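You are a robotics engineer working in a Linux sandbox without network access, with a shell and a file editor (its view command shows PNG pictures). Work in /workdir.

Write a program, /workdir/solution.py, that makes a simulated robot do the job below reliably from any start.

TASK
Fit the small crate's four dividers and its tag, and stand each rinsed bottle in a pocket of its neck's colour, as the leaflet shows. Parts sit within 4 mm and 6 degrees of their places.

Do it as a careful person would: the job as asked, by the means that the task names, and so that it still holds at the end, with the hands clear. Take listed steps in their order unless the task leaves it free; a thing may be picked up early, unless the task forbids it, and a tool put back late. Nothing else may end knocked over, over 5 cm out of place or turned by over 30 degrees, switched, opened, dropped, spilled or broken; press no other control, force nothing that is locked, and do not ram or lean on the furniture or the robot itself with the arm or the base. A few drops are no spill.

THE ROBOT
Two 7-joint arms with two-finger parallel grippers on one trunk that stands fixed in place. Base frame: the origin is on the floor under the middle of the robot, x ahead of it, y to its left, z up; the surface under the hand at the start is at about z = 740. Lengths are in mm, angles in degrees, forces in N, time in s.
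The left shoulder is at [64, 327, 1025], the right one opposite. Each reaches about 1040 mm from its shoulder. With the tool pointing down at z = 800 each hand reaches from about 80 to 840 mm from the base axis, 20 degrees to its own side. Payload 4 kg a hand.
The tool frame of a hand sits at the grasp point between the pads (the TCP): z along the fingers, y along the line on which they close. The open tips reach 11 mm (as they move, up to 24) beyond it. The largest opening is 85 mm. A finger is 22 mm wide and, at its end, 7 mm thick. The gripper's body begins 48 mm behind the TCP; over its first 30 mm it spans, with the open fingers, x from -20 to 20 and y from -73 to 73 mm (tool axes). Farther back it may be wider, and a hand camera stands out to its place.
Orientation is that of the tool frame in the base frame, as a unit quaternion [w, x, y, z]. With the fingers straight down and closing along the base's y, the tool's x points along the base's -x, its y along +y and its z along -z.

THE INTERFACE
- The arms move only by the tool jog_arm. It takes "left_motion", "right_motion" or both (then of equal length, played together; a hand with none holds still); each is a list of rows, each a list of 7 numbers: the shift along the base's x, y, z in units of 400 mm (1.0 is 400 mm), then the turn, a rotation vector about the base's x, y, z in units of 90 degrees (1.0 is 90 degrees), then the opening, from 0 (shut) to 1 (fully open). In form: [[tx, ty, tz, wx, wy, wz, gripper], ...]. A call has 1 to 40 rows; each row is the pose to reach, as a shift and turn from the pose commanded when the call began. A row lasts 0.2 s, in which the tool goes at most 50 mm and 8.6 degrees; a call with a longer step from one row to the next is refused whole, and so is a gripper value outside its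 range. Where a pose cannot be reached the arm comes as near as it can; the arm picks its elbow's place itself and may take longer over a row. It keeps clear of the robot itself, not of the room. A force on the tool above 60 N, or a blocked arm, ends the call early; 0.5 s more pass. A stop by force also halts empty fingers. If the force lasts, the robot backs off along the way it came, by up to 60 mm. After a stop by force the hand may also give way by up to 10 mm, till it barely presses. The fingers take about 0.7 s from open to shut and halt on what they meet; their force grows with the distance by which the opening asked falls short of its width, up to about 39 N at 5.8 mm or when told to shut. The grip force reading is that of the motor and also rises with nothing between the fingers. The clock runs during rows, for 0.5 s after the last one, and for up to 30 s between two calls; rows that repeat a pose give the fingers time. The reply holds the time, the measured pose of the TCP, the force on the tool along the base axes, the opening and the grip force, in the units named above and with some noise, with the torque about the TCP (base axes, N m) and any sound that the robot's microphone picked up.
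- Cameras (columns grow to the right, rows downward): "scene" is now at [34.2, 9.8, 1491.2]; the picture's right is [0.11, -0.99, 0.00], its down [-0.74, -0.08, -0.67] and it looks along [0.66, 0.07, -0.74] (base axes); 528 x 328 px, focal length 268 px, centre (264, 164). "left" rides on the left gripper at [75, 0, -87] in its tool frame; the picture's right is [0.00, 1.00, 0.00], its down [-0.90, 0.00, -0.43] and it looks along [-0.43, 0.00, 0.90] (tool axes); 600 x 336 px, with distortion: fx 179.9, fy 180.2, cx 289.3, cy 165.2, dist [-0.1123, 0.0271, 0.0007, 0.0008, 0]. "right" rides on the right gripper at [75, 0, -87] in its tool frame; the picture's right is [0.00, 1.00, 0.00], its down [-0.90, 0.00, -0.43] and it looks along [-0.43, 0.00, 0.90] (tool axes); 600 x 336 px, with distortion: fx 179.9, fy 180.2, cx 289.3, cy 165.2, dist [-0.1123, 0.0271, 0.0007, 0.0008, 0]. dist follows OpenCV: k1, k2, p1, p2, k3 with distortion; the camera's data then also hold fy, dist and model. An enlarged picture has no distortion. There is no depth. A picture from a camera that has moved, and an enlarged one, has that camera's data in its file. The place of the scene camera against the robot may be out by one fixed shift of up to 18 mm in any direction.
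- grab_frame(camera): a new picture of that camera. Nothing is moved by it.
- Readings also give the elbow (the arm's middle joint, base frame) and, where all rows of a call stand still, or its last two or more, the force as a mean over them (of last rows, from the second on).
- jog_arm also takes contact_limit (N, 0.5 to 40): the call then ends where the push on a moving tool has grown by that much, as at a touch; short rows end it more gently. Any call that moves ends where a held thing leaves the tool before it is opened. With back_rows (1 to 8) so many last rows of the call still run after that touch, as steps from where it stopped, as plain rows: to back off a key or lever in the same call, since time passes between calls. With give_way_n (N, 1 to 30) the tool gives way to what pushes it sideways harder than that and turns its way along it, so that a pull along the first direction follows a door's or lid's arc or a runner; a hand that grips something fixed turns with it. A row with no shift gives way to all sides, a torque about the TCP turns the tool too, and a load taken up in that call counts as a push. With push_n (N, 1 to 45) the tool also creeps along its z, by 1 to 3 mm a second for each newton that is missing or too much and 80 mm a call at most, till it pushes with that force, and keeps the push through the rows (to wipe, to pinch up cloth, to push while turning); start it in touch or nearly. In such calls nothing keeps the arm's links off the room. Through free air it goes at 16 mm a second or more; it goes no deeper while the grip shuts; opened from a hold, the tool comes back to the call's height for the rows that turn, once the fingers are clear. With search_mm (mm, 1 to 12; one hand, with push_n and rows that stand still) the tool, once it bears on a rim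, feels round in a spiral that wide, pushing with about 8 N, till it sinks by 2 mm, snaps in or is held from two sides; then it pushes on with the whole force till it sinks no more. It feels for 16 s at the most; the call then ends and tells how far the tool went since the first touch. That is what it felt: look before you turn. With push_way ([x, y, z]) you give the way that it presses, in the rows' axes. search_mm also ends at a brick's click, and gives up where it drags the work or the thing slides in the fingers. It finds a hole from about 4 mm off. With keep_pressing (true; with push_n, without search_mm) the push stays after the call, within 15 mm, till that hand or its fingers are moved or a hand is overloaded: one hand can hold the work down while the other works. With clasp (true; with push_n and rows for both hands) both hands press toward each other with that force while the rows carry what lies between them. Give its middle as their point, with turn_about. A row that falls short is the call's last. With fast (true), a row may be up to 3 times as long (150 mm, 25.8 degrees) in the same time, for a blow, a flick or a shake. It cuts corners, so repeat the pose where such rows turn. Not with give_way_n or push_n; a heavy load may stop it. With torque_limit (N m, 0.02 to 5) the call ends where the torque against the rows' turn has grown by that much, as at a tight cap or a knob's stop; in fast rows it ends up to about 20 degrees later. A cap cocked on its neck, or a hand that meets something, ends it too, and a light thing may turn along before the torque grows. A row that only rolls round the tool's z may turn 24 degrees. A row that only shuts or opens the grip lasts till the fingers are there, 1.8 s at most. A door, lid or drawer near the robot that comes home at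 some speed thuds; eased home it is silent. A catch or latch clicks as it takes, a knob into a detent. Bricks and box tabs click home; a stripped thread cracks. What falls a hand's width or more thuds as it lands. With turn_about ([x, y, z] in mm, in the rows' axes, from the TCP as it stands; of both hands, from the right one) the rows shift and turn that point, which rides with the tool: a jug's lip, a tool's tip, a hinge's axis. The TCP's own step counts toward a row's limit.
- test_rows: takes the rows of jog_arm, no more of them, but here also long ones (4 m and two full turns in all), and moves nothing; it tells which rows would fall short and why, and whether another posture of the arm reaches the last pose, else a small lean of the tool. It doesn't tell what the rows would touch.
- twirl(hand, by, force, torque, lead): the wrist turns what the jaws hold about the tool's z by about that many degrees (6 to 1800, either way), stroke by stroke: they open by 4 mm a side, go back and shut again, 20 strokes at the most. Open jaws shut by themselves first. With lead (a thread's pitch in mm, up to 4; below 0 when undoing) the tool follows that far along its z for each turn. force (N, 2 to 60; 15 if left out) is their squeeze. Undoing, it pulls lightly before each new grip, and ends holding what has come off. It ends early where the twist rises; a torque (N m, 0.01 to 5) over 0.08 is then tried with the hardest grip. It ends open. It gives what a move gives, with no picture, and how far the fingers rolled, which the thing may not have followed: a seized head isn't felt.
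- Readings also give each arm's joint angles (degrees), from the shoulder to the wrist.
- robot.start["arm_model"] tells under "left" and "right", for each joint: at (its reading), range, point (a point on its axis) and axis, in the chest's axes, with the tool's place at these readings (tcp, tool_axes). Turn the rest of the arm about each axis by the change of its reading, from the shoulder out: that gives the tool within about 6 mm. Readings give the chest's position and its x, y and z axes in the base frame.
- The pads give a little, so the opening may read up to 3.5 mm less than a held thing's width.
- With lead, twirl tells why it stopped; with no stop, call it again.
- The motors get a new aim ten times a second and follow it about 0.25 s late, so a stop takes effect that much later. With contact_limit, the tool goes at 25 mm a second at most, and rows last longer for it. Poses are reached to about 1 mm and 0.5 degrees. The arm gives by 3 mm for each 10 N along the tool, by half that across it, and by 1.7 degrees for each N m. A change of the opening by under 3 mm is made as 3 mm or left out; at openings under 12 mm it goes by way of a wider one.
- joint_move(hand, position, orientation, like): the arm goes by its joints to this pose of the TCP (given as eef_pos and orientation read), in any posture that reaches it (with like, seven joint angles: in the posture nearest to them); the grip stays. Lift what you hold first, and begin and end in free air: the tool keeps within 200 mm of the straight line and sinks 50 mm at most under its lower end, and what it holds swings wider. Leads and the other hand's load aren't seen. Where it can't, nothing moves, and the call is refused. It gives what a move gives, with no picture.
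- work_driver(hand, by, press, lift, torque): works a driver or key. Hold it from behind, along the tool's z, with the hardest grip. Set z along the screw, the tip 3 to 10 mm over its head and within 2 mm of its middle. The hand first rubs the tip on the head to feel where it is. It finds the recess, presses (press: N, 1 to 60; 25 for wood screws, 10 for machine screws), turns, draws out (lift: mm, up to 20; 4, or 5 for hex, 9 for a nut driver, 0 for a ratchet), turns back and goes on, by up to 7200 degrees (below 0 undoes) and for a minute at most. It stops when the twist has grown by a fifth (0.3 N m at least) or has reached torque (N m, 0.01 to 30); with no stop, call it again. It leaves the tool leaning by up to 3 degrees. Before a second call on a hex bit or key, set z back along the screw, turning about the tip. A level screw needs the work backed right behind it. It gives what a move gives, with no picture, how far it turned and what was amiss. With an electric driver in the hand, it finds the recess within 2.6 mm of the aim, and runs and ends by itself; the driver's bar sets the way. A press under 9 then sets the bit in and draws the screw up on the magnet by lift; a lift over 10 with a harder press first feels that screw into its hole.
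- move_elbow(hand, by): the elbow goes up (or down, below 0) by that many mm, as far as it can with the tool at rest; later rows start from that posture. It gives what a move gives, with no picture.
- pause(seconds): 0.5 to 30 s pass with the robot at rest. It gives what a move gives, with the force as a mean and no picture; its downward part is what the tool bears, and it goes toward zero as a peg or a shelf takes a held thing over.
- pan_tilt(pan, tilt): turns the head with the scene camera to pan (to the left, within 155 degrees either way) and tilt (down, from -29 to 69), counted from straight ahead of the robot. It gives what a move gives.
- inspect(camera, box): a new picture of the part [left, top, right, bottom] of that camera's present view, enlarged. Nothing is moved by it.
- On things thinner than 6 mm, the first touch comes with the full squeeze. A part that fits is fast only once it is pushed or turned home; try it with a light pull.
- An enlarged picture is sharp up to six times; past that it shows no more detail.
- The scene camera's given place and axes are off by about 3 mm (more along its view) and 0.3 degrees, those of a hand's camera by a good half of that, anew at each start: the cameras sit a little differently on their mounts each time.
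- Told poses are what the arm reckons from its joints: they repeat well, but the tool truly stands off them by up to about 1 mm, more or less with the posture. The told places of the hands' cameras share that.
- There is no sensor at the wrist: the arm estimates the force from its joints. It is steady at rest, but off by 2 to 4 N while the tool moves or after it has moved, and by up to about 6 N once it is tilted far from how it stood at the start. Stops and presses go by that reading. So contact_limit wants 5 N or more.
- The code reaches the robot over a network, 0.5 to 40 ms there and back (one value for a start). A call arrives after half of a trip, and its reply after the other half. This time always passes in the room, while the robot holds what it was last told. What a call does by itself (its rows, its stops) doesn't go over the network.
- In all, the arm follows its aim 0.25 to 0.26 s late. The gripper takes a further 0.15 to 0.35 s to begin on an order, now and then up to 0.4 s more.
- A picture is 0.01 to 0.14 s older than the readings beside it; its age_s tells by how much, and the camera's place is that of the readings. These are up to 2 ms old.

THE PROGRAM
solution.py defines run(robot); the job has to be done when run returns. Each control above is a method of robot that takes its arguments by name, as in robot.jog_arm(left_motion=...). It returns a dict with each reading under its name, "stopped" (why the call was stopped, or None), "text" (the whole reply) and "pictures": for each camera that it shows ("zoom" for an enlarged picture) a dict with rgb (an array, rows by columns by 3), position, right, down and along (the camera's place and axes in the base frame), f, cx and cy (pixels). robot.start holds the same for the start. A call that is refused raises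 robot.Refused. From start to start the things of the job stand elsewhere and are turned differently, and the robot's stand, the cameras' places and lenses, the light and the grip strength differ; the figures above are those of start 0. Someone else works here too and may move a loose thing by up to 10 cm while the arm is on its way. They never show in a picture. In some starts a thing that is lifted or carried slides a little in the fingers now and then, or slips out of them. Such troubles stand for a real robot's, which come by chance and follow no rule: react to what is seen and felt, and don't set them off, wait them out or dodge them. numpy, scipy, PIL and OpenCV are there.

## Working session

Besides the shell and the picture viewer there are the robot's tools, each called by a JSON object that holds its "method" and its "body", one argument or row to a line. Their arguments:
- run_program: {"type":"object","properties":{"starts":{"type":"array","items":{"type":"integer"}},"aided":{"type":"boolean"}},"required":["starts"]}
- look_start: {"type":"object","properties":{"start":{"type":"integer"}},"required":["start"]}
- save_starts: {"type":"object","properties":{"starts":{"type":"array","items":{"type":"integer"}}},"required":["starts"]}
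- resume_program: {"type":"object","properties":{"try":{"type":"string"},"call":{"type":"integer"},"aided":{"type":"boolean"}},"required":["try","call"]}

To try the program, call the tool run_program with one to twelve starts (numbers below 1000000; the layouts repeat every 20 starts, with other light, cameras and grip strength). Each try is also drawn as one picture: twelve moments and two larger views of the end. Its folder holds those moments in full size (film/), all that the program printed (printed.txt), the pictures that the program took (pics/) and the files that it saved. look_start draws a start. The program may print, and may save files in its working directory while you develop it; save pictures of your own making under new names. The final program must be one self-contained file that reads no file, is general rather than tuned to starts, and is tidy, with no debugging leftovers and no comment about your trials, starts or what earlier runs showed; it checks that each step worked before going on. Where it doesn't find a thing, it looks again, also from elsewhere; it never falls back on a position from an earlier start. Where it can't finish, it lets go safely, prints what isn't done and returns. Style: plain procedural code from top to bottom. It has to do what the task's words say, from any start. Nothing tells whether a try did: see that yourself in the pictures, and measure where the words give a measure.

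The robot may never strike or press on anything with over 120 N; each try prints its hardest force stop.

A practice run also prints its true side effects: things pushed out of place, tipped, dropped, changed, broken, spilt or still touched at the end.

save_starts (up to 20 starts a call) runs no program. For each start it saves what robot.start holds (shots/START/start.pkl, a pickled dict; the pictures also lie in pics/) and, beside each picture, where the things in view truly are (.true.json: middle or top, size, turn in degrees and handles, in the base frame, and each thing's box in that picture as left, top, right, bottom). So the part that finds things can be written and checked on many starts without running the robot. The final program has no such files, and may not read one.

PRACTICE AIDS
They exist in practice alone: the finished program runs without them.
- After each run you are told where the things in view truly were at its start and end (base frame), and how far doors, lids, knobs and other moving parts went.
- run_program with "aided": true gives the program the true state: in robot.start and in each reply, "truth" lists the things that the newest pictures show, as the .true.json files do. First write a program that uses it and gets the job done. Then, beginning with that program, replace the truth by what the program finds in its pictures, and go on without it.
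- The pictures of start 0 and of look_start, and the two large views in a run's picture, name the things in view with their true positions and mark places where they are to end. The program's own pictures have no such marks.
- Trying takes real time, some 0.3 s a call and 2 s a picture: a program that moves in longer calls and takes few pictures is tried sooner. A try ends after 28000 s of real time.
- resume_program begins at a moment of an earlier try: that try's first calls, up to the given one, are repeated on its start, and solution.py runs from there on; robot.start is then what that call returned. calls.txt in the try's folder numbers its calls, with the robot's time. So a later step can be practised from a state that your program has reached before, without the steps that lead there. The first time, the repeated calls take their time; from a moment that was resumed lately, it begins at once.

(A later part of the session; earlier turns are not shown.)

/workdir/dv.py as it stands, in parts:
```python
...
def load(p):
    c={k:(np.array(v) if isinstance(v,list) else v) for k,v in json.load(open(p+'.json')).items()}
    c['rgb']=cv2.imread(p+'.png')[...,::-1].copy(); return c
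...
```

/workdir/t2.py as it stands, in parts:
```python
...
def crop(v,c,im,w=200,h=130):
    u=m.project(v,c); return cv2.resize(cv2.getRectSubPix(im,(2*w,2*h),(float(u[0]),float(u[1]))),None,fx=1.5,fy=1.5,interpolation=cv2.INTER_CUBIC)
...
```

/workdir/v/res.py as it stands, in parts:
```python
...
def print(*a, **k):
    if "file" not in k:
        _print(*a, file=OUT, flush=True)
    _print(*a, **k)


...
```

View /workdir/runs/030_start278/film.png

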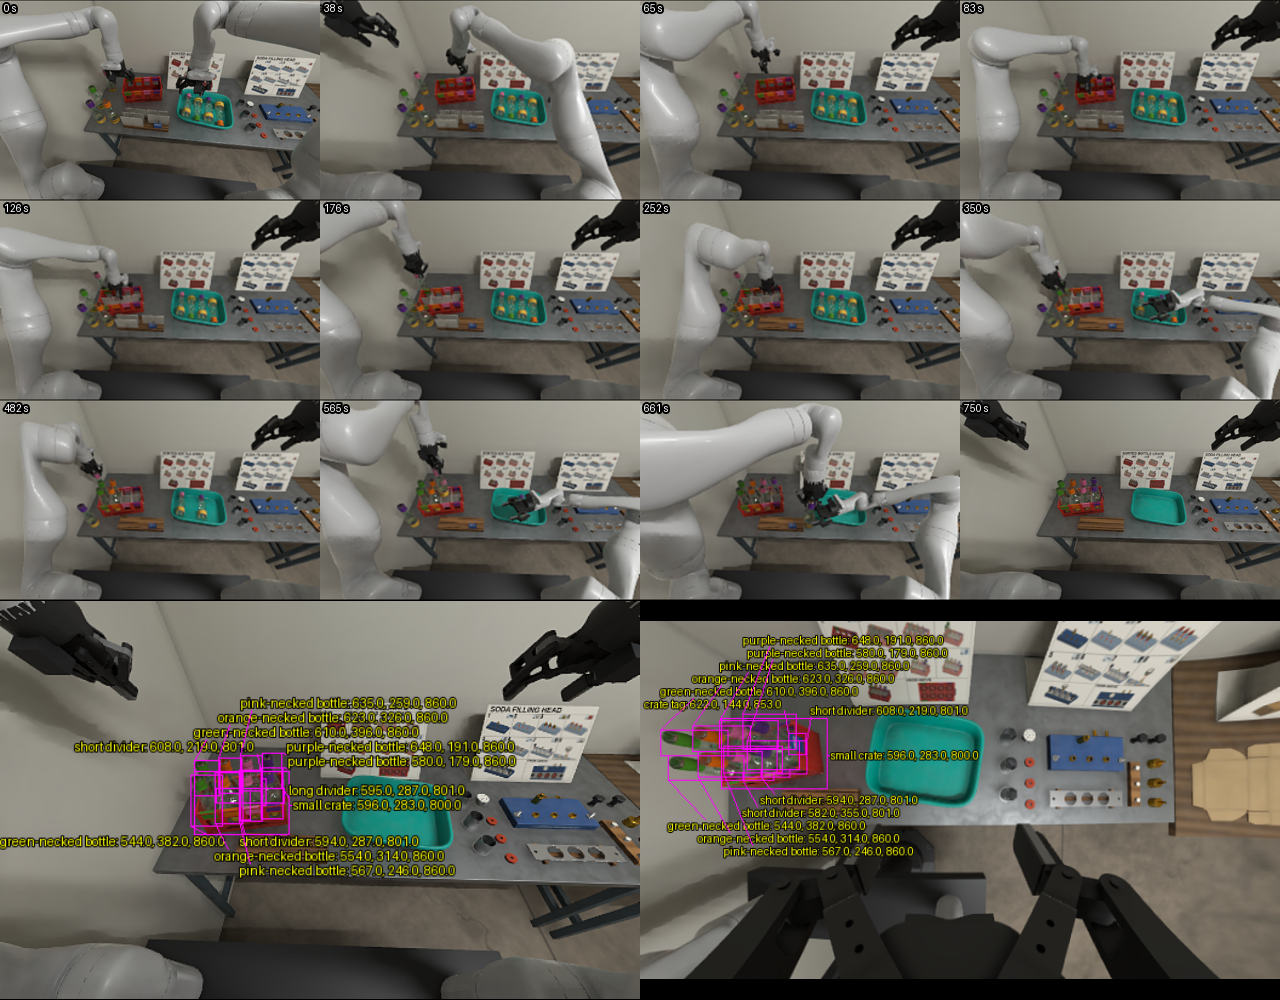

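```bash
cd /workdir && for d in runs/029_* runs/030_*; do echo "== $d: $(cmp $d/solution.py solution.py && echo samefile)"; cat $d/printed.txt; done; cat t_end.py | head -60; cat t_tagerr.py | head -60
```

```text
== runs/029_start240: samefile
The dividers, the bottles and the tag are in the crate.
== runs/029_start241: samefile
The dividers, the bottles and the tag are in the crate.
== runs/029_start242: samefile
Setback with the long divider: stopped in row 6 (left hand): the held thing left the tool; the commanded pose is now the measured one
Setback with the long divider: the long divider is not in the rack
Setback with the long divider: the long divider is not in the rack
Setback with the long divider: the long divider is not in the rack
Setback with the long divider: the long divider is not in the rack
Not done: the long divider, short divider 1, short divider 2, short divider 3, green bottle 1, green bottle 2, orange bottle 1, orange bottle 2, pink bottle 1, pink bottle 2, purple bottle 1, purple bottle 2, the tag
== runs/029_start243: samefile
Setback with the long divider: stopped in row 5 (left hand): the held thing left the tool; the commanded pose is now the measured one
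The dividers, the bottles and the tag are in the crate.
== runs/029_start244: samefile
The dividers, the bottles and the tag are in the crate.
== runs/029_start245: samefile
The dividers, the bottles and the tag are in the crate.
== runs/029_start246: samefile
Setback with short divider 3: the divider is not where it was
The dividers, the bottles and the tag are in the crate.
== runs/029_start247: samefile
The dividers, the bottles and the tag are in the crate.
== runs/029_start248: samefile
The dividers, the bottles and the tag are in the crate.
== runs/029_start249: samefile
The dividers, the bottles and the tag are in the crate.
== runs/029_start250: samefile
The dividers, the bottles and the tag are in the crate.
== runs/029_start251: samefile
The dividers, the bottles and the tag are in the crate.
== runs/030_start252: samefile
The dividers, the bottles and the tag are in the crate.
== runs/030_start253: samefile
The dividers, the bottles and the tag are in the crate.
== runs/030_start254: samefile
The dividers, the bottles and the tag are in the crate.
== runs/030_start255: samefile
The dividers, the bottles and the tag are in the crate.
== runs/030_start256: samefile
Setback with the long divider: the left hand has no clear way to the long divider
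The dividers, the bottles and the tag are in the crate.
== runs/030_start257: samefile
The dividers, the bottles and the tag are in the crate.
== runs/030_start258: samefile
Setback with pink bottle 1: stopped in row 5 (left hand): the held thing left the tool; the commanded pose is now the measured one
The dividers, the bottles and the tag are in the crate.
== runs/030_start259: samefile
Setback with short divider 3: stopped in row 5 (left hand): the held thing left the tool; the commanded pose is now the measured one
Setback with pink bottle 1: stopped in row 6 (left hand): the held thing left the tool; the commanded pose is now the measured one
The dividers, the bottles and the tag are in the crate.
== runs/030_start262: samefile
The dividers, the bottles and the tag are in the crate.
== runs/030_start272: samefile
Setback with short divider 3: the divider is not where it was
The dividers, the bottles and the tag are in the crate.
== runs/030_start276: samefile
Setback with the long divider: the left hand has no clear way to the long divider
The dividers, the bottles and the tag are in the crate.
== runs/030_start278: samefile
The dividers, the bottles and the tag are in the crate.
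from tr import *
m=loadsol()
def err(p,t):
    e=np.array([p[0]-t['centre'][0],p[1]-t['centre'][1],0])@m.yawed(t['yaw']); return e[:2]
for r in runs('010'):
  cal(m,r); L=looks(r)
  for i,l in enumerate(L):
    if l['kind']=='plate':
        V=dev(m,l); pl=l['plate']; n=pl['length']
        t=min(named(l,'long divider' if n==m.LONG else 'short divider'),key=lambda t:np.linalg.norm(t['centre'][:2]-pl['place'][:2]))
        s=np.array([*t['centre'][:2],t['yaw']]); eye=(V[1]['position']-m.at_height(s,858))@m.yawed(s[2]); k=int(np.sign(eye[0]))
        out=[]
        for e in (k,-k):
            x,d,a=m.fit(V[1:3],lambda v,x:m.plate_outline(v,x,n,858,(e,)),s,[4,4,2],(5,3,2,1.2))
            out+=[err(x,t)[0]*k,max(d[:2])]
        print(r[-2:],i,n,'eye',eye*[k,1,1],'near/doubt, far/doubt',np.array(out),'diff',round(out[0]-out[2],2),[round(v['f']) for v in V[1:3]])
from lg import *
import re
from scipy.spatial.transform import Rotation
def yawed(a):
    c,s=np.cos(np.radians(a)),np.sin(np.radians(a)); return np.array([[c,-s,0],[s,c,0],[0,0,1]])
rows=[]
for run in runs('013','014','016','017','018','019','020','022'):
    P=pickle.load(open(run+'/log.pkl','rb'))
    L=[l for l in P['log'] if l['kind']=='see_crate' and 'the tag' in l['load'].values() and named(l,'crate tag')]
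    E=re.findall(r'CRATE \w+ the tag \[([^\]]*)\]',open(run+'/log.txt').read())
    if not L or not E: continue
    l=L[0]; e=np.array(E[0].split(),float); h=[k for k,v in l['load'].items() if v][0]
    t=named(l,'crate tag')[0]; yaw=l['world']['crate'][2]
    w,x,y,z=l['now'][h+'_orientation']; R=Rotation.from_quat([x,y,z,w]).as_matrix()
    d=(np.array(t['centre'])-l['now'][h+'_eef_pos'])@yawed(yaw)
    tx=R[:,0]@yawed(yaw); tz=R[:,2]@yawed(yaw)
    tot=d[:2]+[3,0]+e[:2]+[0,np.radians(e[2])*145]
    rows.append([*tot,d[2],*d[:2]])
    print(run[5:],h[0],'tool z',tz,'cam',round(tx[0]),'inhand',d,'tilt',t['tilt'],'crate err',e,'total',tot)
rows=np.array(rows);print(rows.mean(0),rows.std(0))
```

```bash
cd /workdir && python3 - <<'E'
from PIL import Image, ImageDraw
import glob
ds=sorted(glob.glob('runs/030_*'))
for k in range(0,12,3):
    im=Image.new('RGB',(1280,1200))
    for j,d in enumerate(ds[k:k+3]):
        f=Image.open(d+'/film.png').convert('RGB')
        im.paste(f.crop((0,600,1280,1000)),(0,400*j))
        ImageDraw.Draw(im).text((645,400*j+4),d,fill=(255,255,255))
    im.save(f'v/ends030_{k//3}.png')
E
ls runs/030_start252/film; cat runs/030_start252/calls.txt | tail -5
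```

```text
00_0s.png
01_36s.png
02_63s.png
03_98s.png
04_138s.png
05_200s.png
06_315s.png
07_434s.png
08_570s.png
09_651s.png
10_765s.png
11_862s.png
600 852.1 s jog_arm
601 853.6 s jog_arm
602 855.7 s jog_arm
603 857.2 s jog_arm
604 861.7 s joint_move
```

View /workdir/v/ends030_0.png

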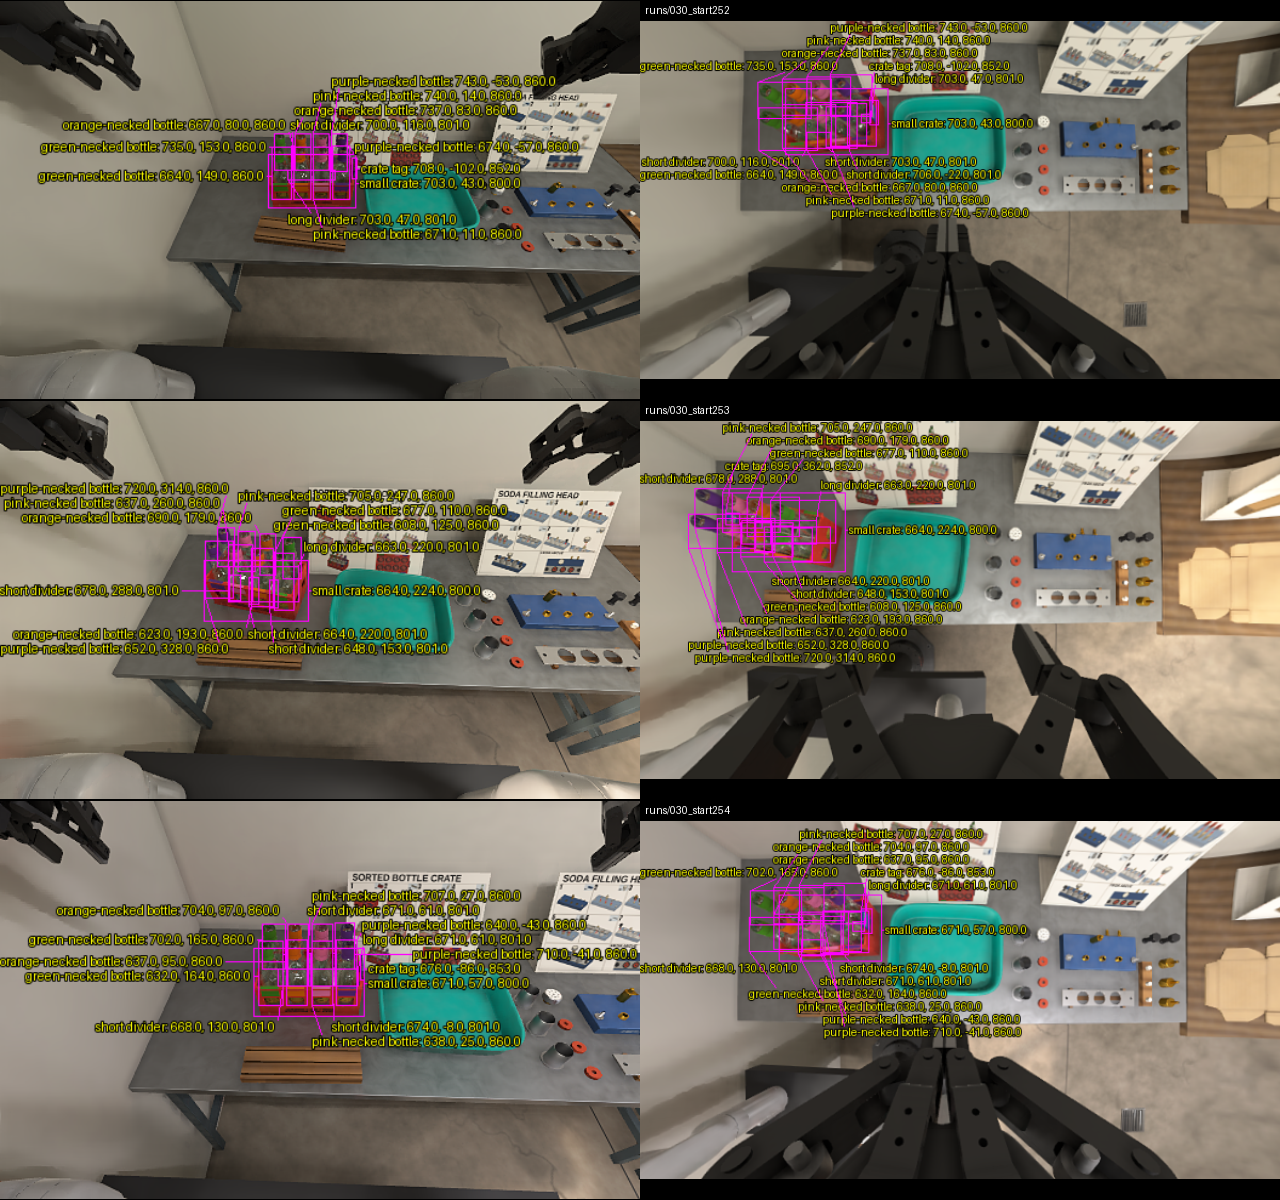

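View /workdir/v/ends030_1.png

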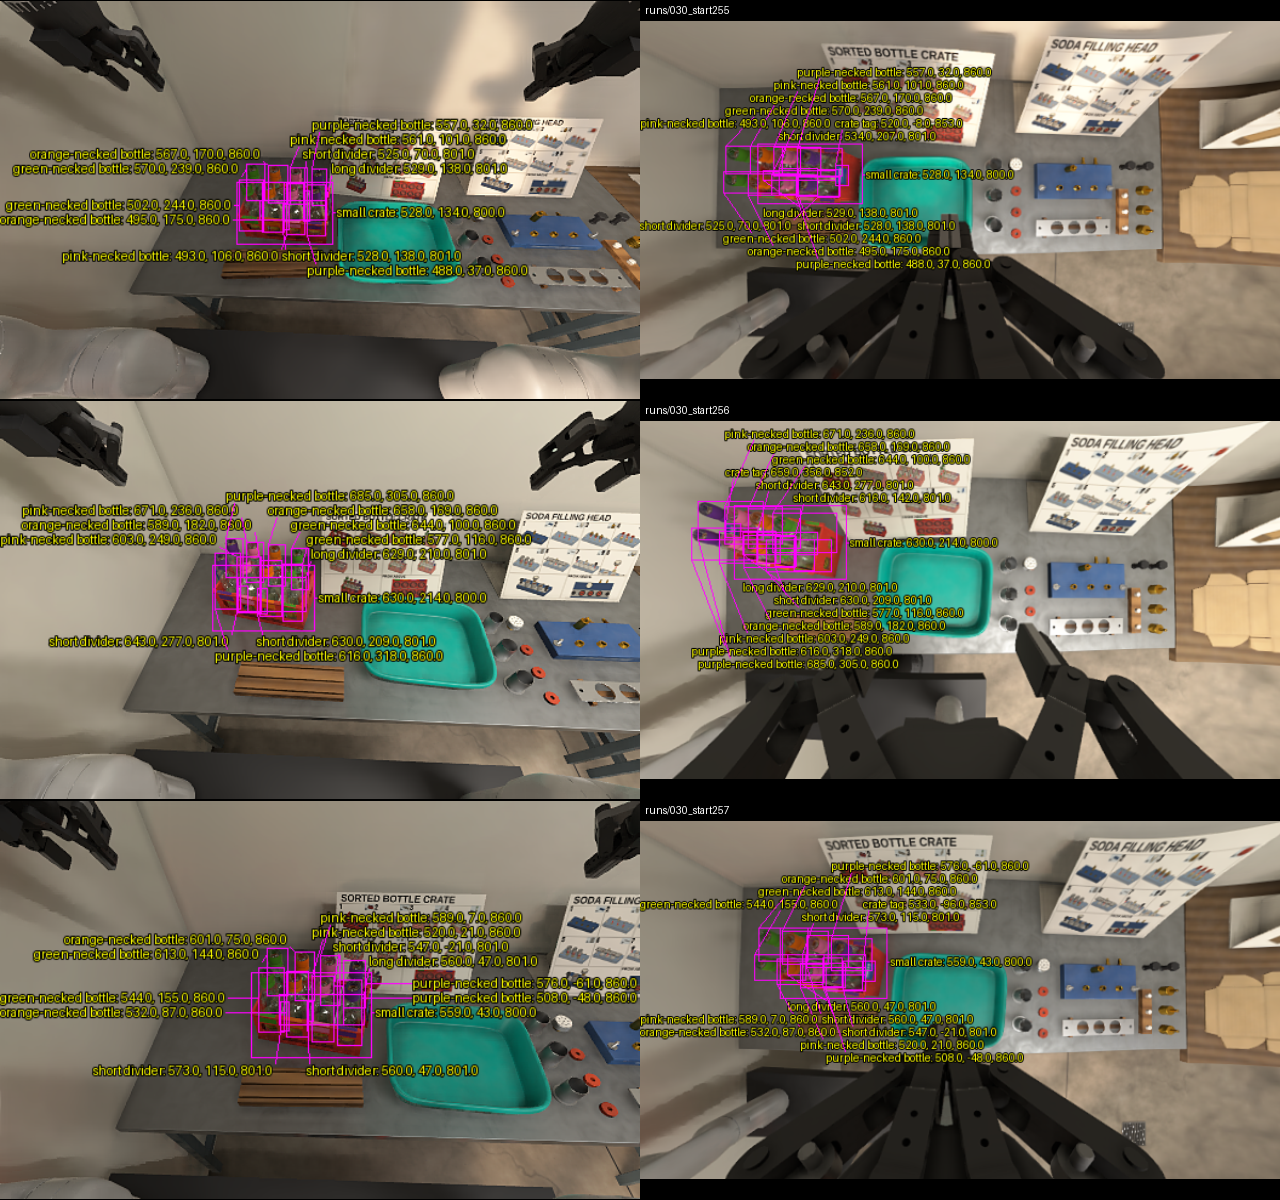

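View /workdir/v/ends030_2.png

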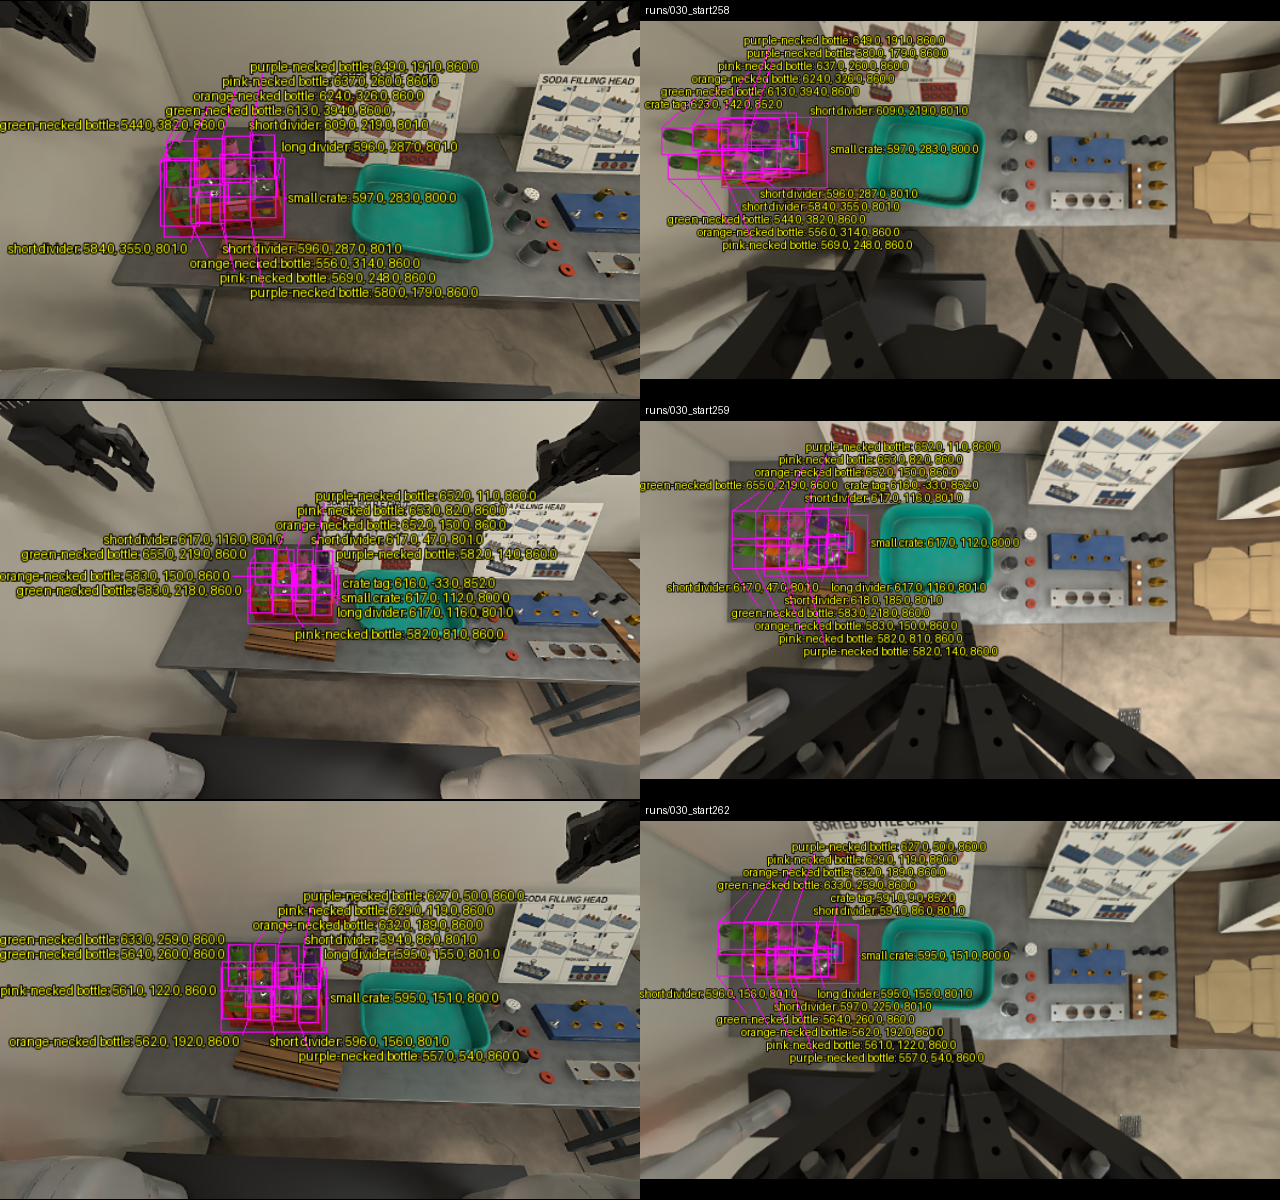

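View /workdir/v/ends030_3.png

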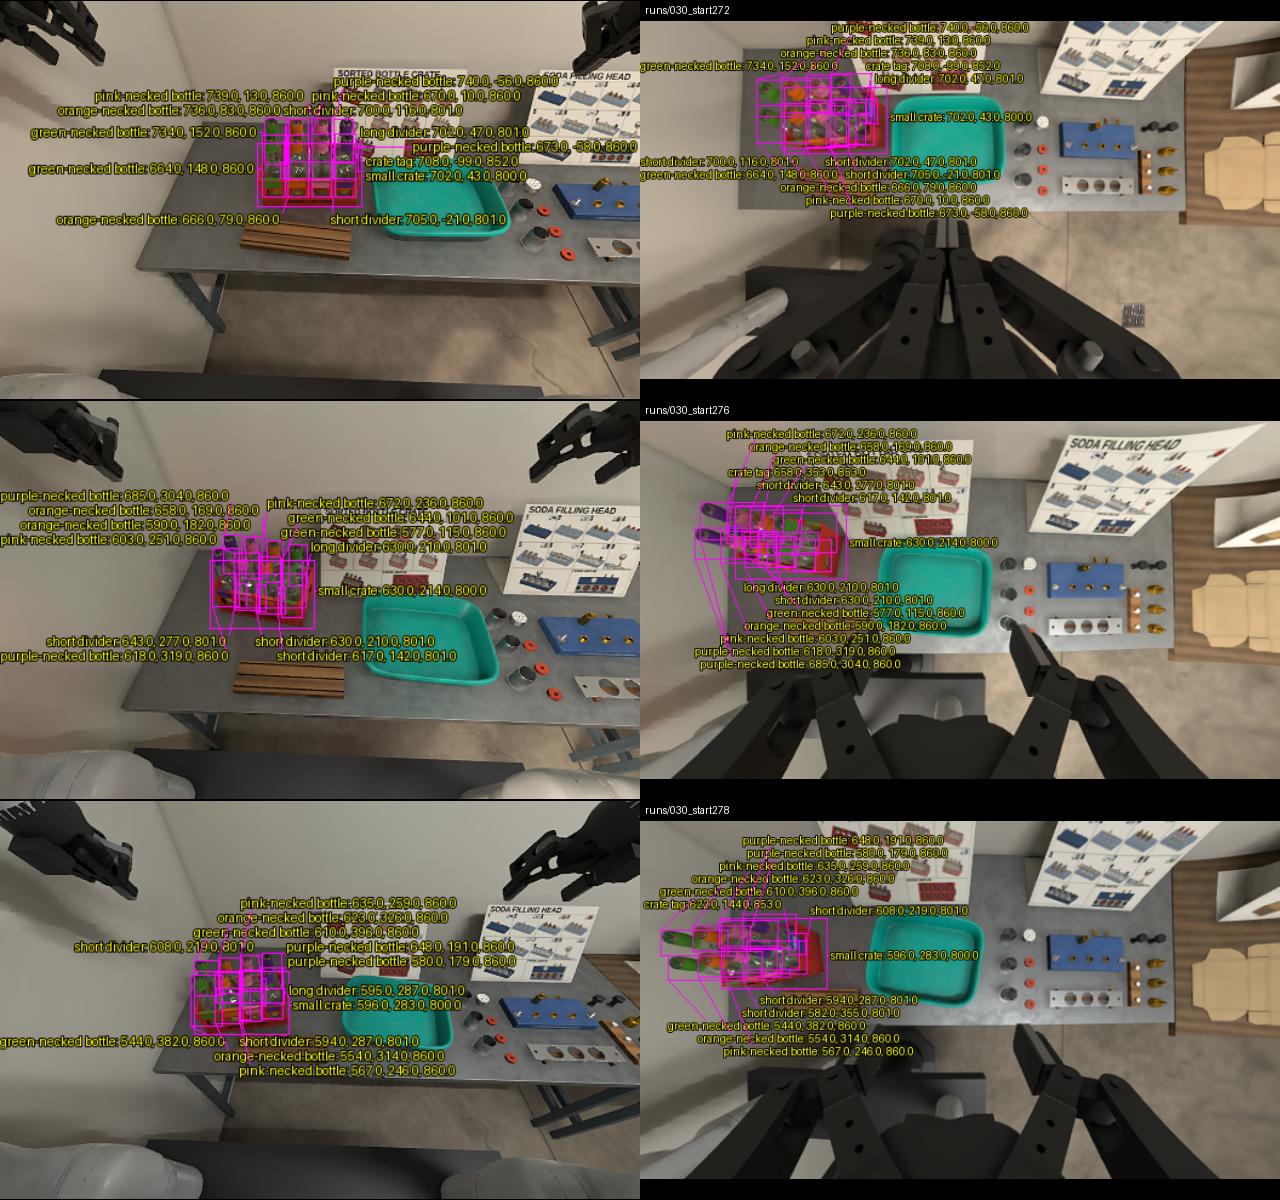

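```bash
cd /workdir && cat > t_final.py <<'E'
import numpy as np
# crate, long, shorts(3), green(2), orange(2), pink(2), purple(2), tag
D={
252:[(703,43),(703,47),(700,116),(703,47),(706,-22),(735,153),(664,149),(737,83),(667,80),(740,14),(671,11),(743,-53),(674,-57),(708,-102)],
253:[(664,224),(663,220),(648,153),(664,220),(678,288),(677,110),(608,125),(690,179),(623,193),(705,247),(637,260),(720,314),(652,328),(695,362)],
254:[(671,57),(671,61),(668,130),(671,61),(674,-8),(702,165),(632,164),(704,97),(637,95),(707,27),(638,25),(710,-41),(640,-43),(676,-86)],
255:[(528,134),(529,138),(534,207),(528,138),(525,70),(570,239),(502,244),(567,170),(495,175),(561,101),(493,106),(557,32),(488,37),(520,-8)],
256:[(630,214),(629,210),(616,142),(630,209),(643,277),(644,100),(577,116),(658,169),(589,182),(671,236),(603,249),(685,305),(616,318),(659,356)],
257:[(559,43),(560,47),(573,115),(560,47),(547,-21),(613,144),(544,155),(601,75),(532,87),(589,7),(520,21),(576,-61),(508,-48),(533,-96)],
258:[(597,283),(596,287),(584,355),(596,287),(609,219),(613,394),(544,382),(624,326),(556,314),(637,260),(569,248),(649,191),(580,179),(623,142)],
259:[(617,112),(617,116),(618,185),(617,116),(617,47),(655,219),(583,218),(652,150),(583,150),(653,82),(582,81),(652,11),(582,14),(616,-33)],
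262:[(595,151),(595,155),(597,225),(596,156),(594,86),(633,259),(564,260),(632,189),(562,192),(629,119),(561,122),(627,50),(557,54),(591,9)],
272:[(702,43),(702,47),(700,116),(702,47),(705,-21),(734,152),(664,148),(736,83),(666,79),(739,13),(670,10),(740,-56),(673,-58),(708,-99)],
276:[(630,214),(630,210),(617,142),(630,210),(643,277),(644,101),(577,115),(658,169),(590,182),(672,236),(603,251),(685,304),(618,319),(658,353)],
278:[(596,283),(595,287),(582,355),(594,287),(608,219),(610,396),(544,382),(623,326),(554,314),(635,259),(567,246),(648,191),(580,179),(622,144)],
}
for s,p in D.items():
    p=np.array(p,float)
    ex=(p[11]+p[12]-p[5]-p[6])/2+(p[4]-p[2])+(p[13]-p[0]); ex/=np.linalg.norm(ex); ey=np.array([-ex[1],ex[0]])
    c=p[0]-4.5*ex
    q=(p[1:]-c)@np.array([ex,ey]).T
    div=np.linalg.norm(q[:4]-[[0,0],[-69,0],[0,0],[69,0]],axis=1)
    b=q[4:12].copy(); b[:,1]=abs(b[:,1])
    bot=np.linalg.norm(b-np.c_[np.repeat([-103.5,-34.5,34.5,103.5],2),[34.5]*8],axis=1)
    print(s,'dividers %.1f  bottles %.1f  tag along %.1f across %.1f -> off %.1f'%(div.max(),bot.max(),*q[12],np.linalg.norm(q[12]-[146.25,0])))
E
python3 t_final.py; grep -n "def straighten_tag" -A48 solution.py
```

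```text
252 dividers 0.7  bottles 2.1  tag along 149.6 across -0.9 -> off 3.5
253 dividers 1.0  bottles 2.7  tag along 145.9 across -0.7 -> off 0.8
254 dividers 0.7  bottles 2.0  tag along 147.6 across -0.6 -> off 1.5
255 dividers 1.4  bottles 2.3  tag along 146.7 across 0.9 -> off 1.0
256 dividers 1.1  bottles 2.3  tag along 149.4 across -0.6 -> off 3.2
257 dividers 0.7  bottles 1.5  tag along 145.9 across -0.3 -> off 0.5
258 dividers 0.7  bottles 1.9  tag along 147.9 across 0.4 -> off 1.7
259 dividers 0.7  bottles 2.7  tag along 149.5 across 0.2 -> off 3.3
262 dividers 1.0  bottles 1.4  tag along 146.6 across -0.1 -> off 0.3
272 dividers 0.9  bottles 2.2  tag along 146.6 across 0.6 -> off 0.7
276 dividers 1.3  bottles 2.8  tag along 146.3 across -0.3 -> off 0.3
278 dividers 1.3  bottles 1.9  tag along 145.9 across 0.2 -> off 0.4
1756:def straighten_tag(hand):
1757-    """The tag can lean out in its holder: push its top to the wall with the side of the shut fingers."""
1758-    (p, R), out = pose(hand), yawed(W["crate"][2])[:, 0]
1759-    corner = TIP * R[:, 2] - FINGER_HALF * np.sign(R[:, 0] @ out) * R[:, 0]
1760-    goal = at_height(holder(), HOLDER_FLOOR + TAG_HEIGHT - 8.0) + 2.0 * out - corner
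1761-    move(hand, (at_height(goal, p[2] - 10.0) + 11.0 * out, R), (goal + 11.0 * out, R), step=20.0)
1762-    feel(hand, (goal, R), last=11.0)
1763-    move(hand, (goal + 6.0 * out + 30.0 * UP, R), step=20.0)
1764-
1765-
1766-def fit_tag():
1767-    for hand in HANDS:
1768-        go_home(hand)
1769-    if "tag" in W["let_in"] and W["tag"] is None:
1770-        routes = [[edge_grip(holder(), z, W["crate"][2] + 180.0, sign * tilt) for z in (TAG_CARRY, RIM + 50.0)]
1771-                  for tilt in TAG_TILTS for sign in (-1, 1)]
1772-        hand = min(HANDS, key=lambda hand: choose(hand, routes, np.arange(len(routes)), 0.0)[2])
1773-        begin_route(hand, "the tag", routes, np.arange(len(routes)), 0.0)
1774-        see_crate(hand)
1775-    else:
1776-        hand = let_tag_in()
1777-    press_home(hand, "the tag", at_height(holder(), HOLDER_FLOOR + TAG_HEIGHT), pose(hand)[1])
1778-    straighten_tag(hand)
1779-
1780-
1781-def within_reach_of_either(goal):
1782-    return min((within_reach(hand, *goal) for hand in HANDS), key=lambda near: np.linalg.norm(near[0] - goal[0]))
1783-
1784-
1785-# ---------------------------------------------------------------------------- the job
1786-
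1787-def put_back(hand):
1788-    """Return what the hand holds to where it came from, or stand a bottle on the table."""
1789-    load = S["load"][hand]
1790-    if "bottle" in load:
1791-        target = free_spot(load["bottle"])
1792-        yaws = facing(pose(hand)[1]), outward(target)
1793-        move(hand, (at_height(pose(hand)[0], BOTTLE_CARRY), pose(hand)[1]))
1794-        stand_on_table(load["bottle"], target, yaws, load["tilt"])
1795-    elif load["trail"]:
1796-        p, R = load["trail"][0]
1797-        move(hand, *load["trail"][:0:-1], step=30.0)
1798-        try:
1799-            nudges = [(1.5 * k, 0.0) for k in sorted(range(-6, 7), key=abs)]
1800-            lower_in(hand, (p + 32.0 * UP, R), (p, R), (-8.0, 11.0), nudges)
1801-        except Setback:
1802-            feel(hand, (p, R))
1803-
1804-
```

```bash
cd /workdir && cat lg.py | head -40; grep -n "TAG_\|HOLDER" solution.py | head -30; python3 - <<'E'
import glob,pickle,numpy as np
rows=[]
for f in sorted(glob.glob('runs/*/log.pkl')):
    try: P=pickle.load(open(f,'rb'))
    except Exception as e: continue
    if not isinstance(P,dict): continue
    seen=None
    for l in P['log']:
        T=l.get('truth') or []
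        t=[x for x in T if x.get('name')=='crate tag']; c=[x for x in T if x.get('name')=='small crate']
        if t and c and abs(t[0]['centre'][2]-852.5)<2.5:
            a=np.radians(c[0]['yaw']); ex=np.array([np.cos(a),np.sin(a)])
            d=np.array(t[0]['centre'][:2])-np.array(c[0]['centre'][:2])
            if abs(abs(d@ex)-142)<10: seen=(round(abs(d@ex)+4.5,1),t[0].get('tilt'),t[0]['centre'][2],t[0].get('size'))
    if seen: rows.append((seen,f))
for r in sorted(rows,key=lambda r:r[0][0]): print(r)
if not rows: print(P.keys(), P['log'][-1].keys())
E
```

```text
"""offline access to dev logs (log.pkl)"""
from tr import loadsol, draw, tile
import glob,os,pickle,cv2,numpy as np
np.set_printoptions(precision=2,suppress=True,linewidth=200)
def runs(*pre): return sorted(d for p in pre for d in glob.glob(f'runs/{p}*') if os.path.exists(d+'/log.pkl'))
def logs(run,*kinds):
    P=pickle.load(open(run+'/log.pkl','rb'))
    files=sorted(glob.glob(run+'/pics/*.png'),key=lambda f:int(os.path.basename(f).split('_')[0]))
    files=[f for f in files if not os.path.basename(f).startswith('000_')]
    for s,f in zip(P['shots'],files): s['file']=f; assert f.endswith(s['name']+'.png'),(f,s['name'])
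    for i,l in enumerate(P['log']): l.update(shots=P['shots'][l['first']:l['last']],gains=P['gains'],run=run,i=i)
    return [l for l in P['log'] if not kinds or l['kind'] in kinds]
def setup(m,l):
    """state as before the look; returns its pictures, developed"""
    m.W.clear(); m.W.update(pickle.loads(pickle.dumps(l['world']))); m.S.update(gains=dict(l['gains']),errors={k:v.copy() for k,v in l['errors'].items()},patch_edges=m.patch_edges(),
        load={h:({'what':w} if w else None) for h,w in l['load'].items()})
    return [m.developed(s['camera'],dict(s,rgb=cv2.imread(s['file'])[...,::-1].copy())) for s in l['shots']]
def named(l,n): return [t for t in l['truth'] if t['name']==n]
def nearest(l,n,p): return min(named(l,n),key=lambda t:np.linalg.norm(np.array(t['centre'])[:2]-p[:2]))
def tplace(t): return np.array([*t['centre'][:2],t['yaw']],float)
def tcrate(m,l): return m.place_in(tplace(named(l,'small crate')[0]),-4.5,0)
def bgr(v,sc=1): return cv2.resize((np.clip(v['rgb'][...,::-1],0,1)*255).astype(np.uint8),None,fx=sc,fy=sc,interpolation=cv2.INTER_CUBIC)
25:HOLDER_X, HOLDER_TOP, HOLDER_FLOOR = 145.5, TABLE + 102.0, TABLE + 75.0
27:TAG_WIDTH, TAG_HEIGHT = 50.0, 75.0
58:PLATE_GRIP, TAG_GRIP = DIVIDER_HEIGHT - 8.0, TAG_HEIGHT - 3.0      # the TCP above their lower edge
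60:PLATE_OPENING, TAG_OPENING, COLLAR_OPENING, BODY_OPENING = 24.0, 62.0, 56.0, 68.0
62:TAG_CARRY, HAND_OVER = RIM + TAG_GRIP + 8.0, TABLE + 210.0
63:PLATE_TILTS, BOTTLE_TILTS, TAG_TILTS = (0, 12, -12, 25, -25), (0, 14, 27, 40), (10, 17, 25)
67:TAG_LEANS = (5.5, 0.0)             # of the tag against the crate's wall, on its way into the holder
69:TAG_NUDGES = 0.75 * np.array(list(itertools.product((0, 5), (0, 2, -2, 1, -1, 3, -3, 4, -4, 5, -5))))
945:    x = TAG_WIDTH / 2
957:        y = np.sign(across) * np.sign(TAG_WIDTH / 2 - side * run) * THICK / 2
958:        edges += [((side * TAG_WIDTH / 2, y, top - down), (0, 0, 1), (side, 0, 0))
1040:    tags = [rough_tag(view, rack, RACK_FLOOR + TAG_HEIGHT, 160.0) for view in views]
1158:    top = RACK_FLOOR + TAG_HEIGHT
1281:    left.append(np.maximum(*[left_over(hand, middle + HOLDER_X * along, TAG_CARRY, along, TAG_TILTS)
1706:    return place_in(W["crate"], HOLDER_X, 0.0, 90.0)
1712:    p, R = edge_grip(holder(), HOLDER_FLOOR + TAG_GRIP, W["crate"][2] + 180.0, tilt)
1713:    middle, turn = at_height(holder(), HOLDER_FLOOR + TAG_HEIGHT / 2), turn_by(lean * side)
1714:    over = middle + (HOLDER_TOP + 11.0 - HOLDER_FLOOR) * UP + 1.5 * out + turn @ (p - middle)
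1720:    p, R = edge_grip(W["tag"], RACK_FLOOR + TAG_GRIP, toward, tilt)
1722:    over, out = edge_grip(holder(), TAG_CARRY, W["crate"][2] + 180.0, tilt), yawed(W["crate"][2])[:, 0]
1733:               for tilt in TAG_TILTS for lean in TAG_LEANS
1738:    hand = min(HANDS, key=lambda hand: choose(hand, routes, costs, TAG_OPENING)[2])
1739:    toward, tilt, lean = options[begin_route(hand, "the tag", routes, costs, TAG_OPENING)]
1744:    take(hand, "the tag", route[2], TAG_WIDTH)
1750:    lower_in(hand, entry, (p - 7.0 * UP, R), (2.5, 18.0), TAG_NUDGES * (np.sign(tilt), 1.0), limit=11.0)
1760:    goal = at_height(holder(), HOLDER_FLOOR + TAG_HEIGHT - 8.0) + 2.0 * out - corner
1770:        routes = [[edge_grip(holder(), z, W["crate"][2] + 180.0, sign * tilt) for z in (TAG_CARRY, RIM + 50.0)]
1771:                  for tilt in TAG_TILTS for sign in (-1, 1)]
1777:    press_home(hand, "the tag", at_height(holder(), HOLDER_FLOOR + TAG_HEIGHT), pose(hand)[1])
dict_keys(['log', 'shots', 'gains']) dict_keys(['kind', 'n', 'world', 'errors', 'args', 'load', 'first', 'last', 'truth', 'now'])
```

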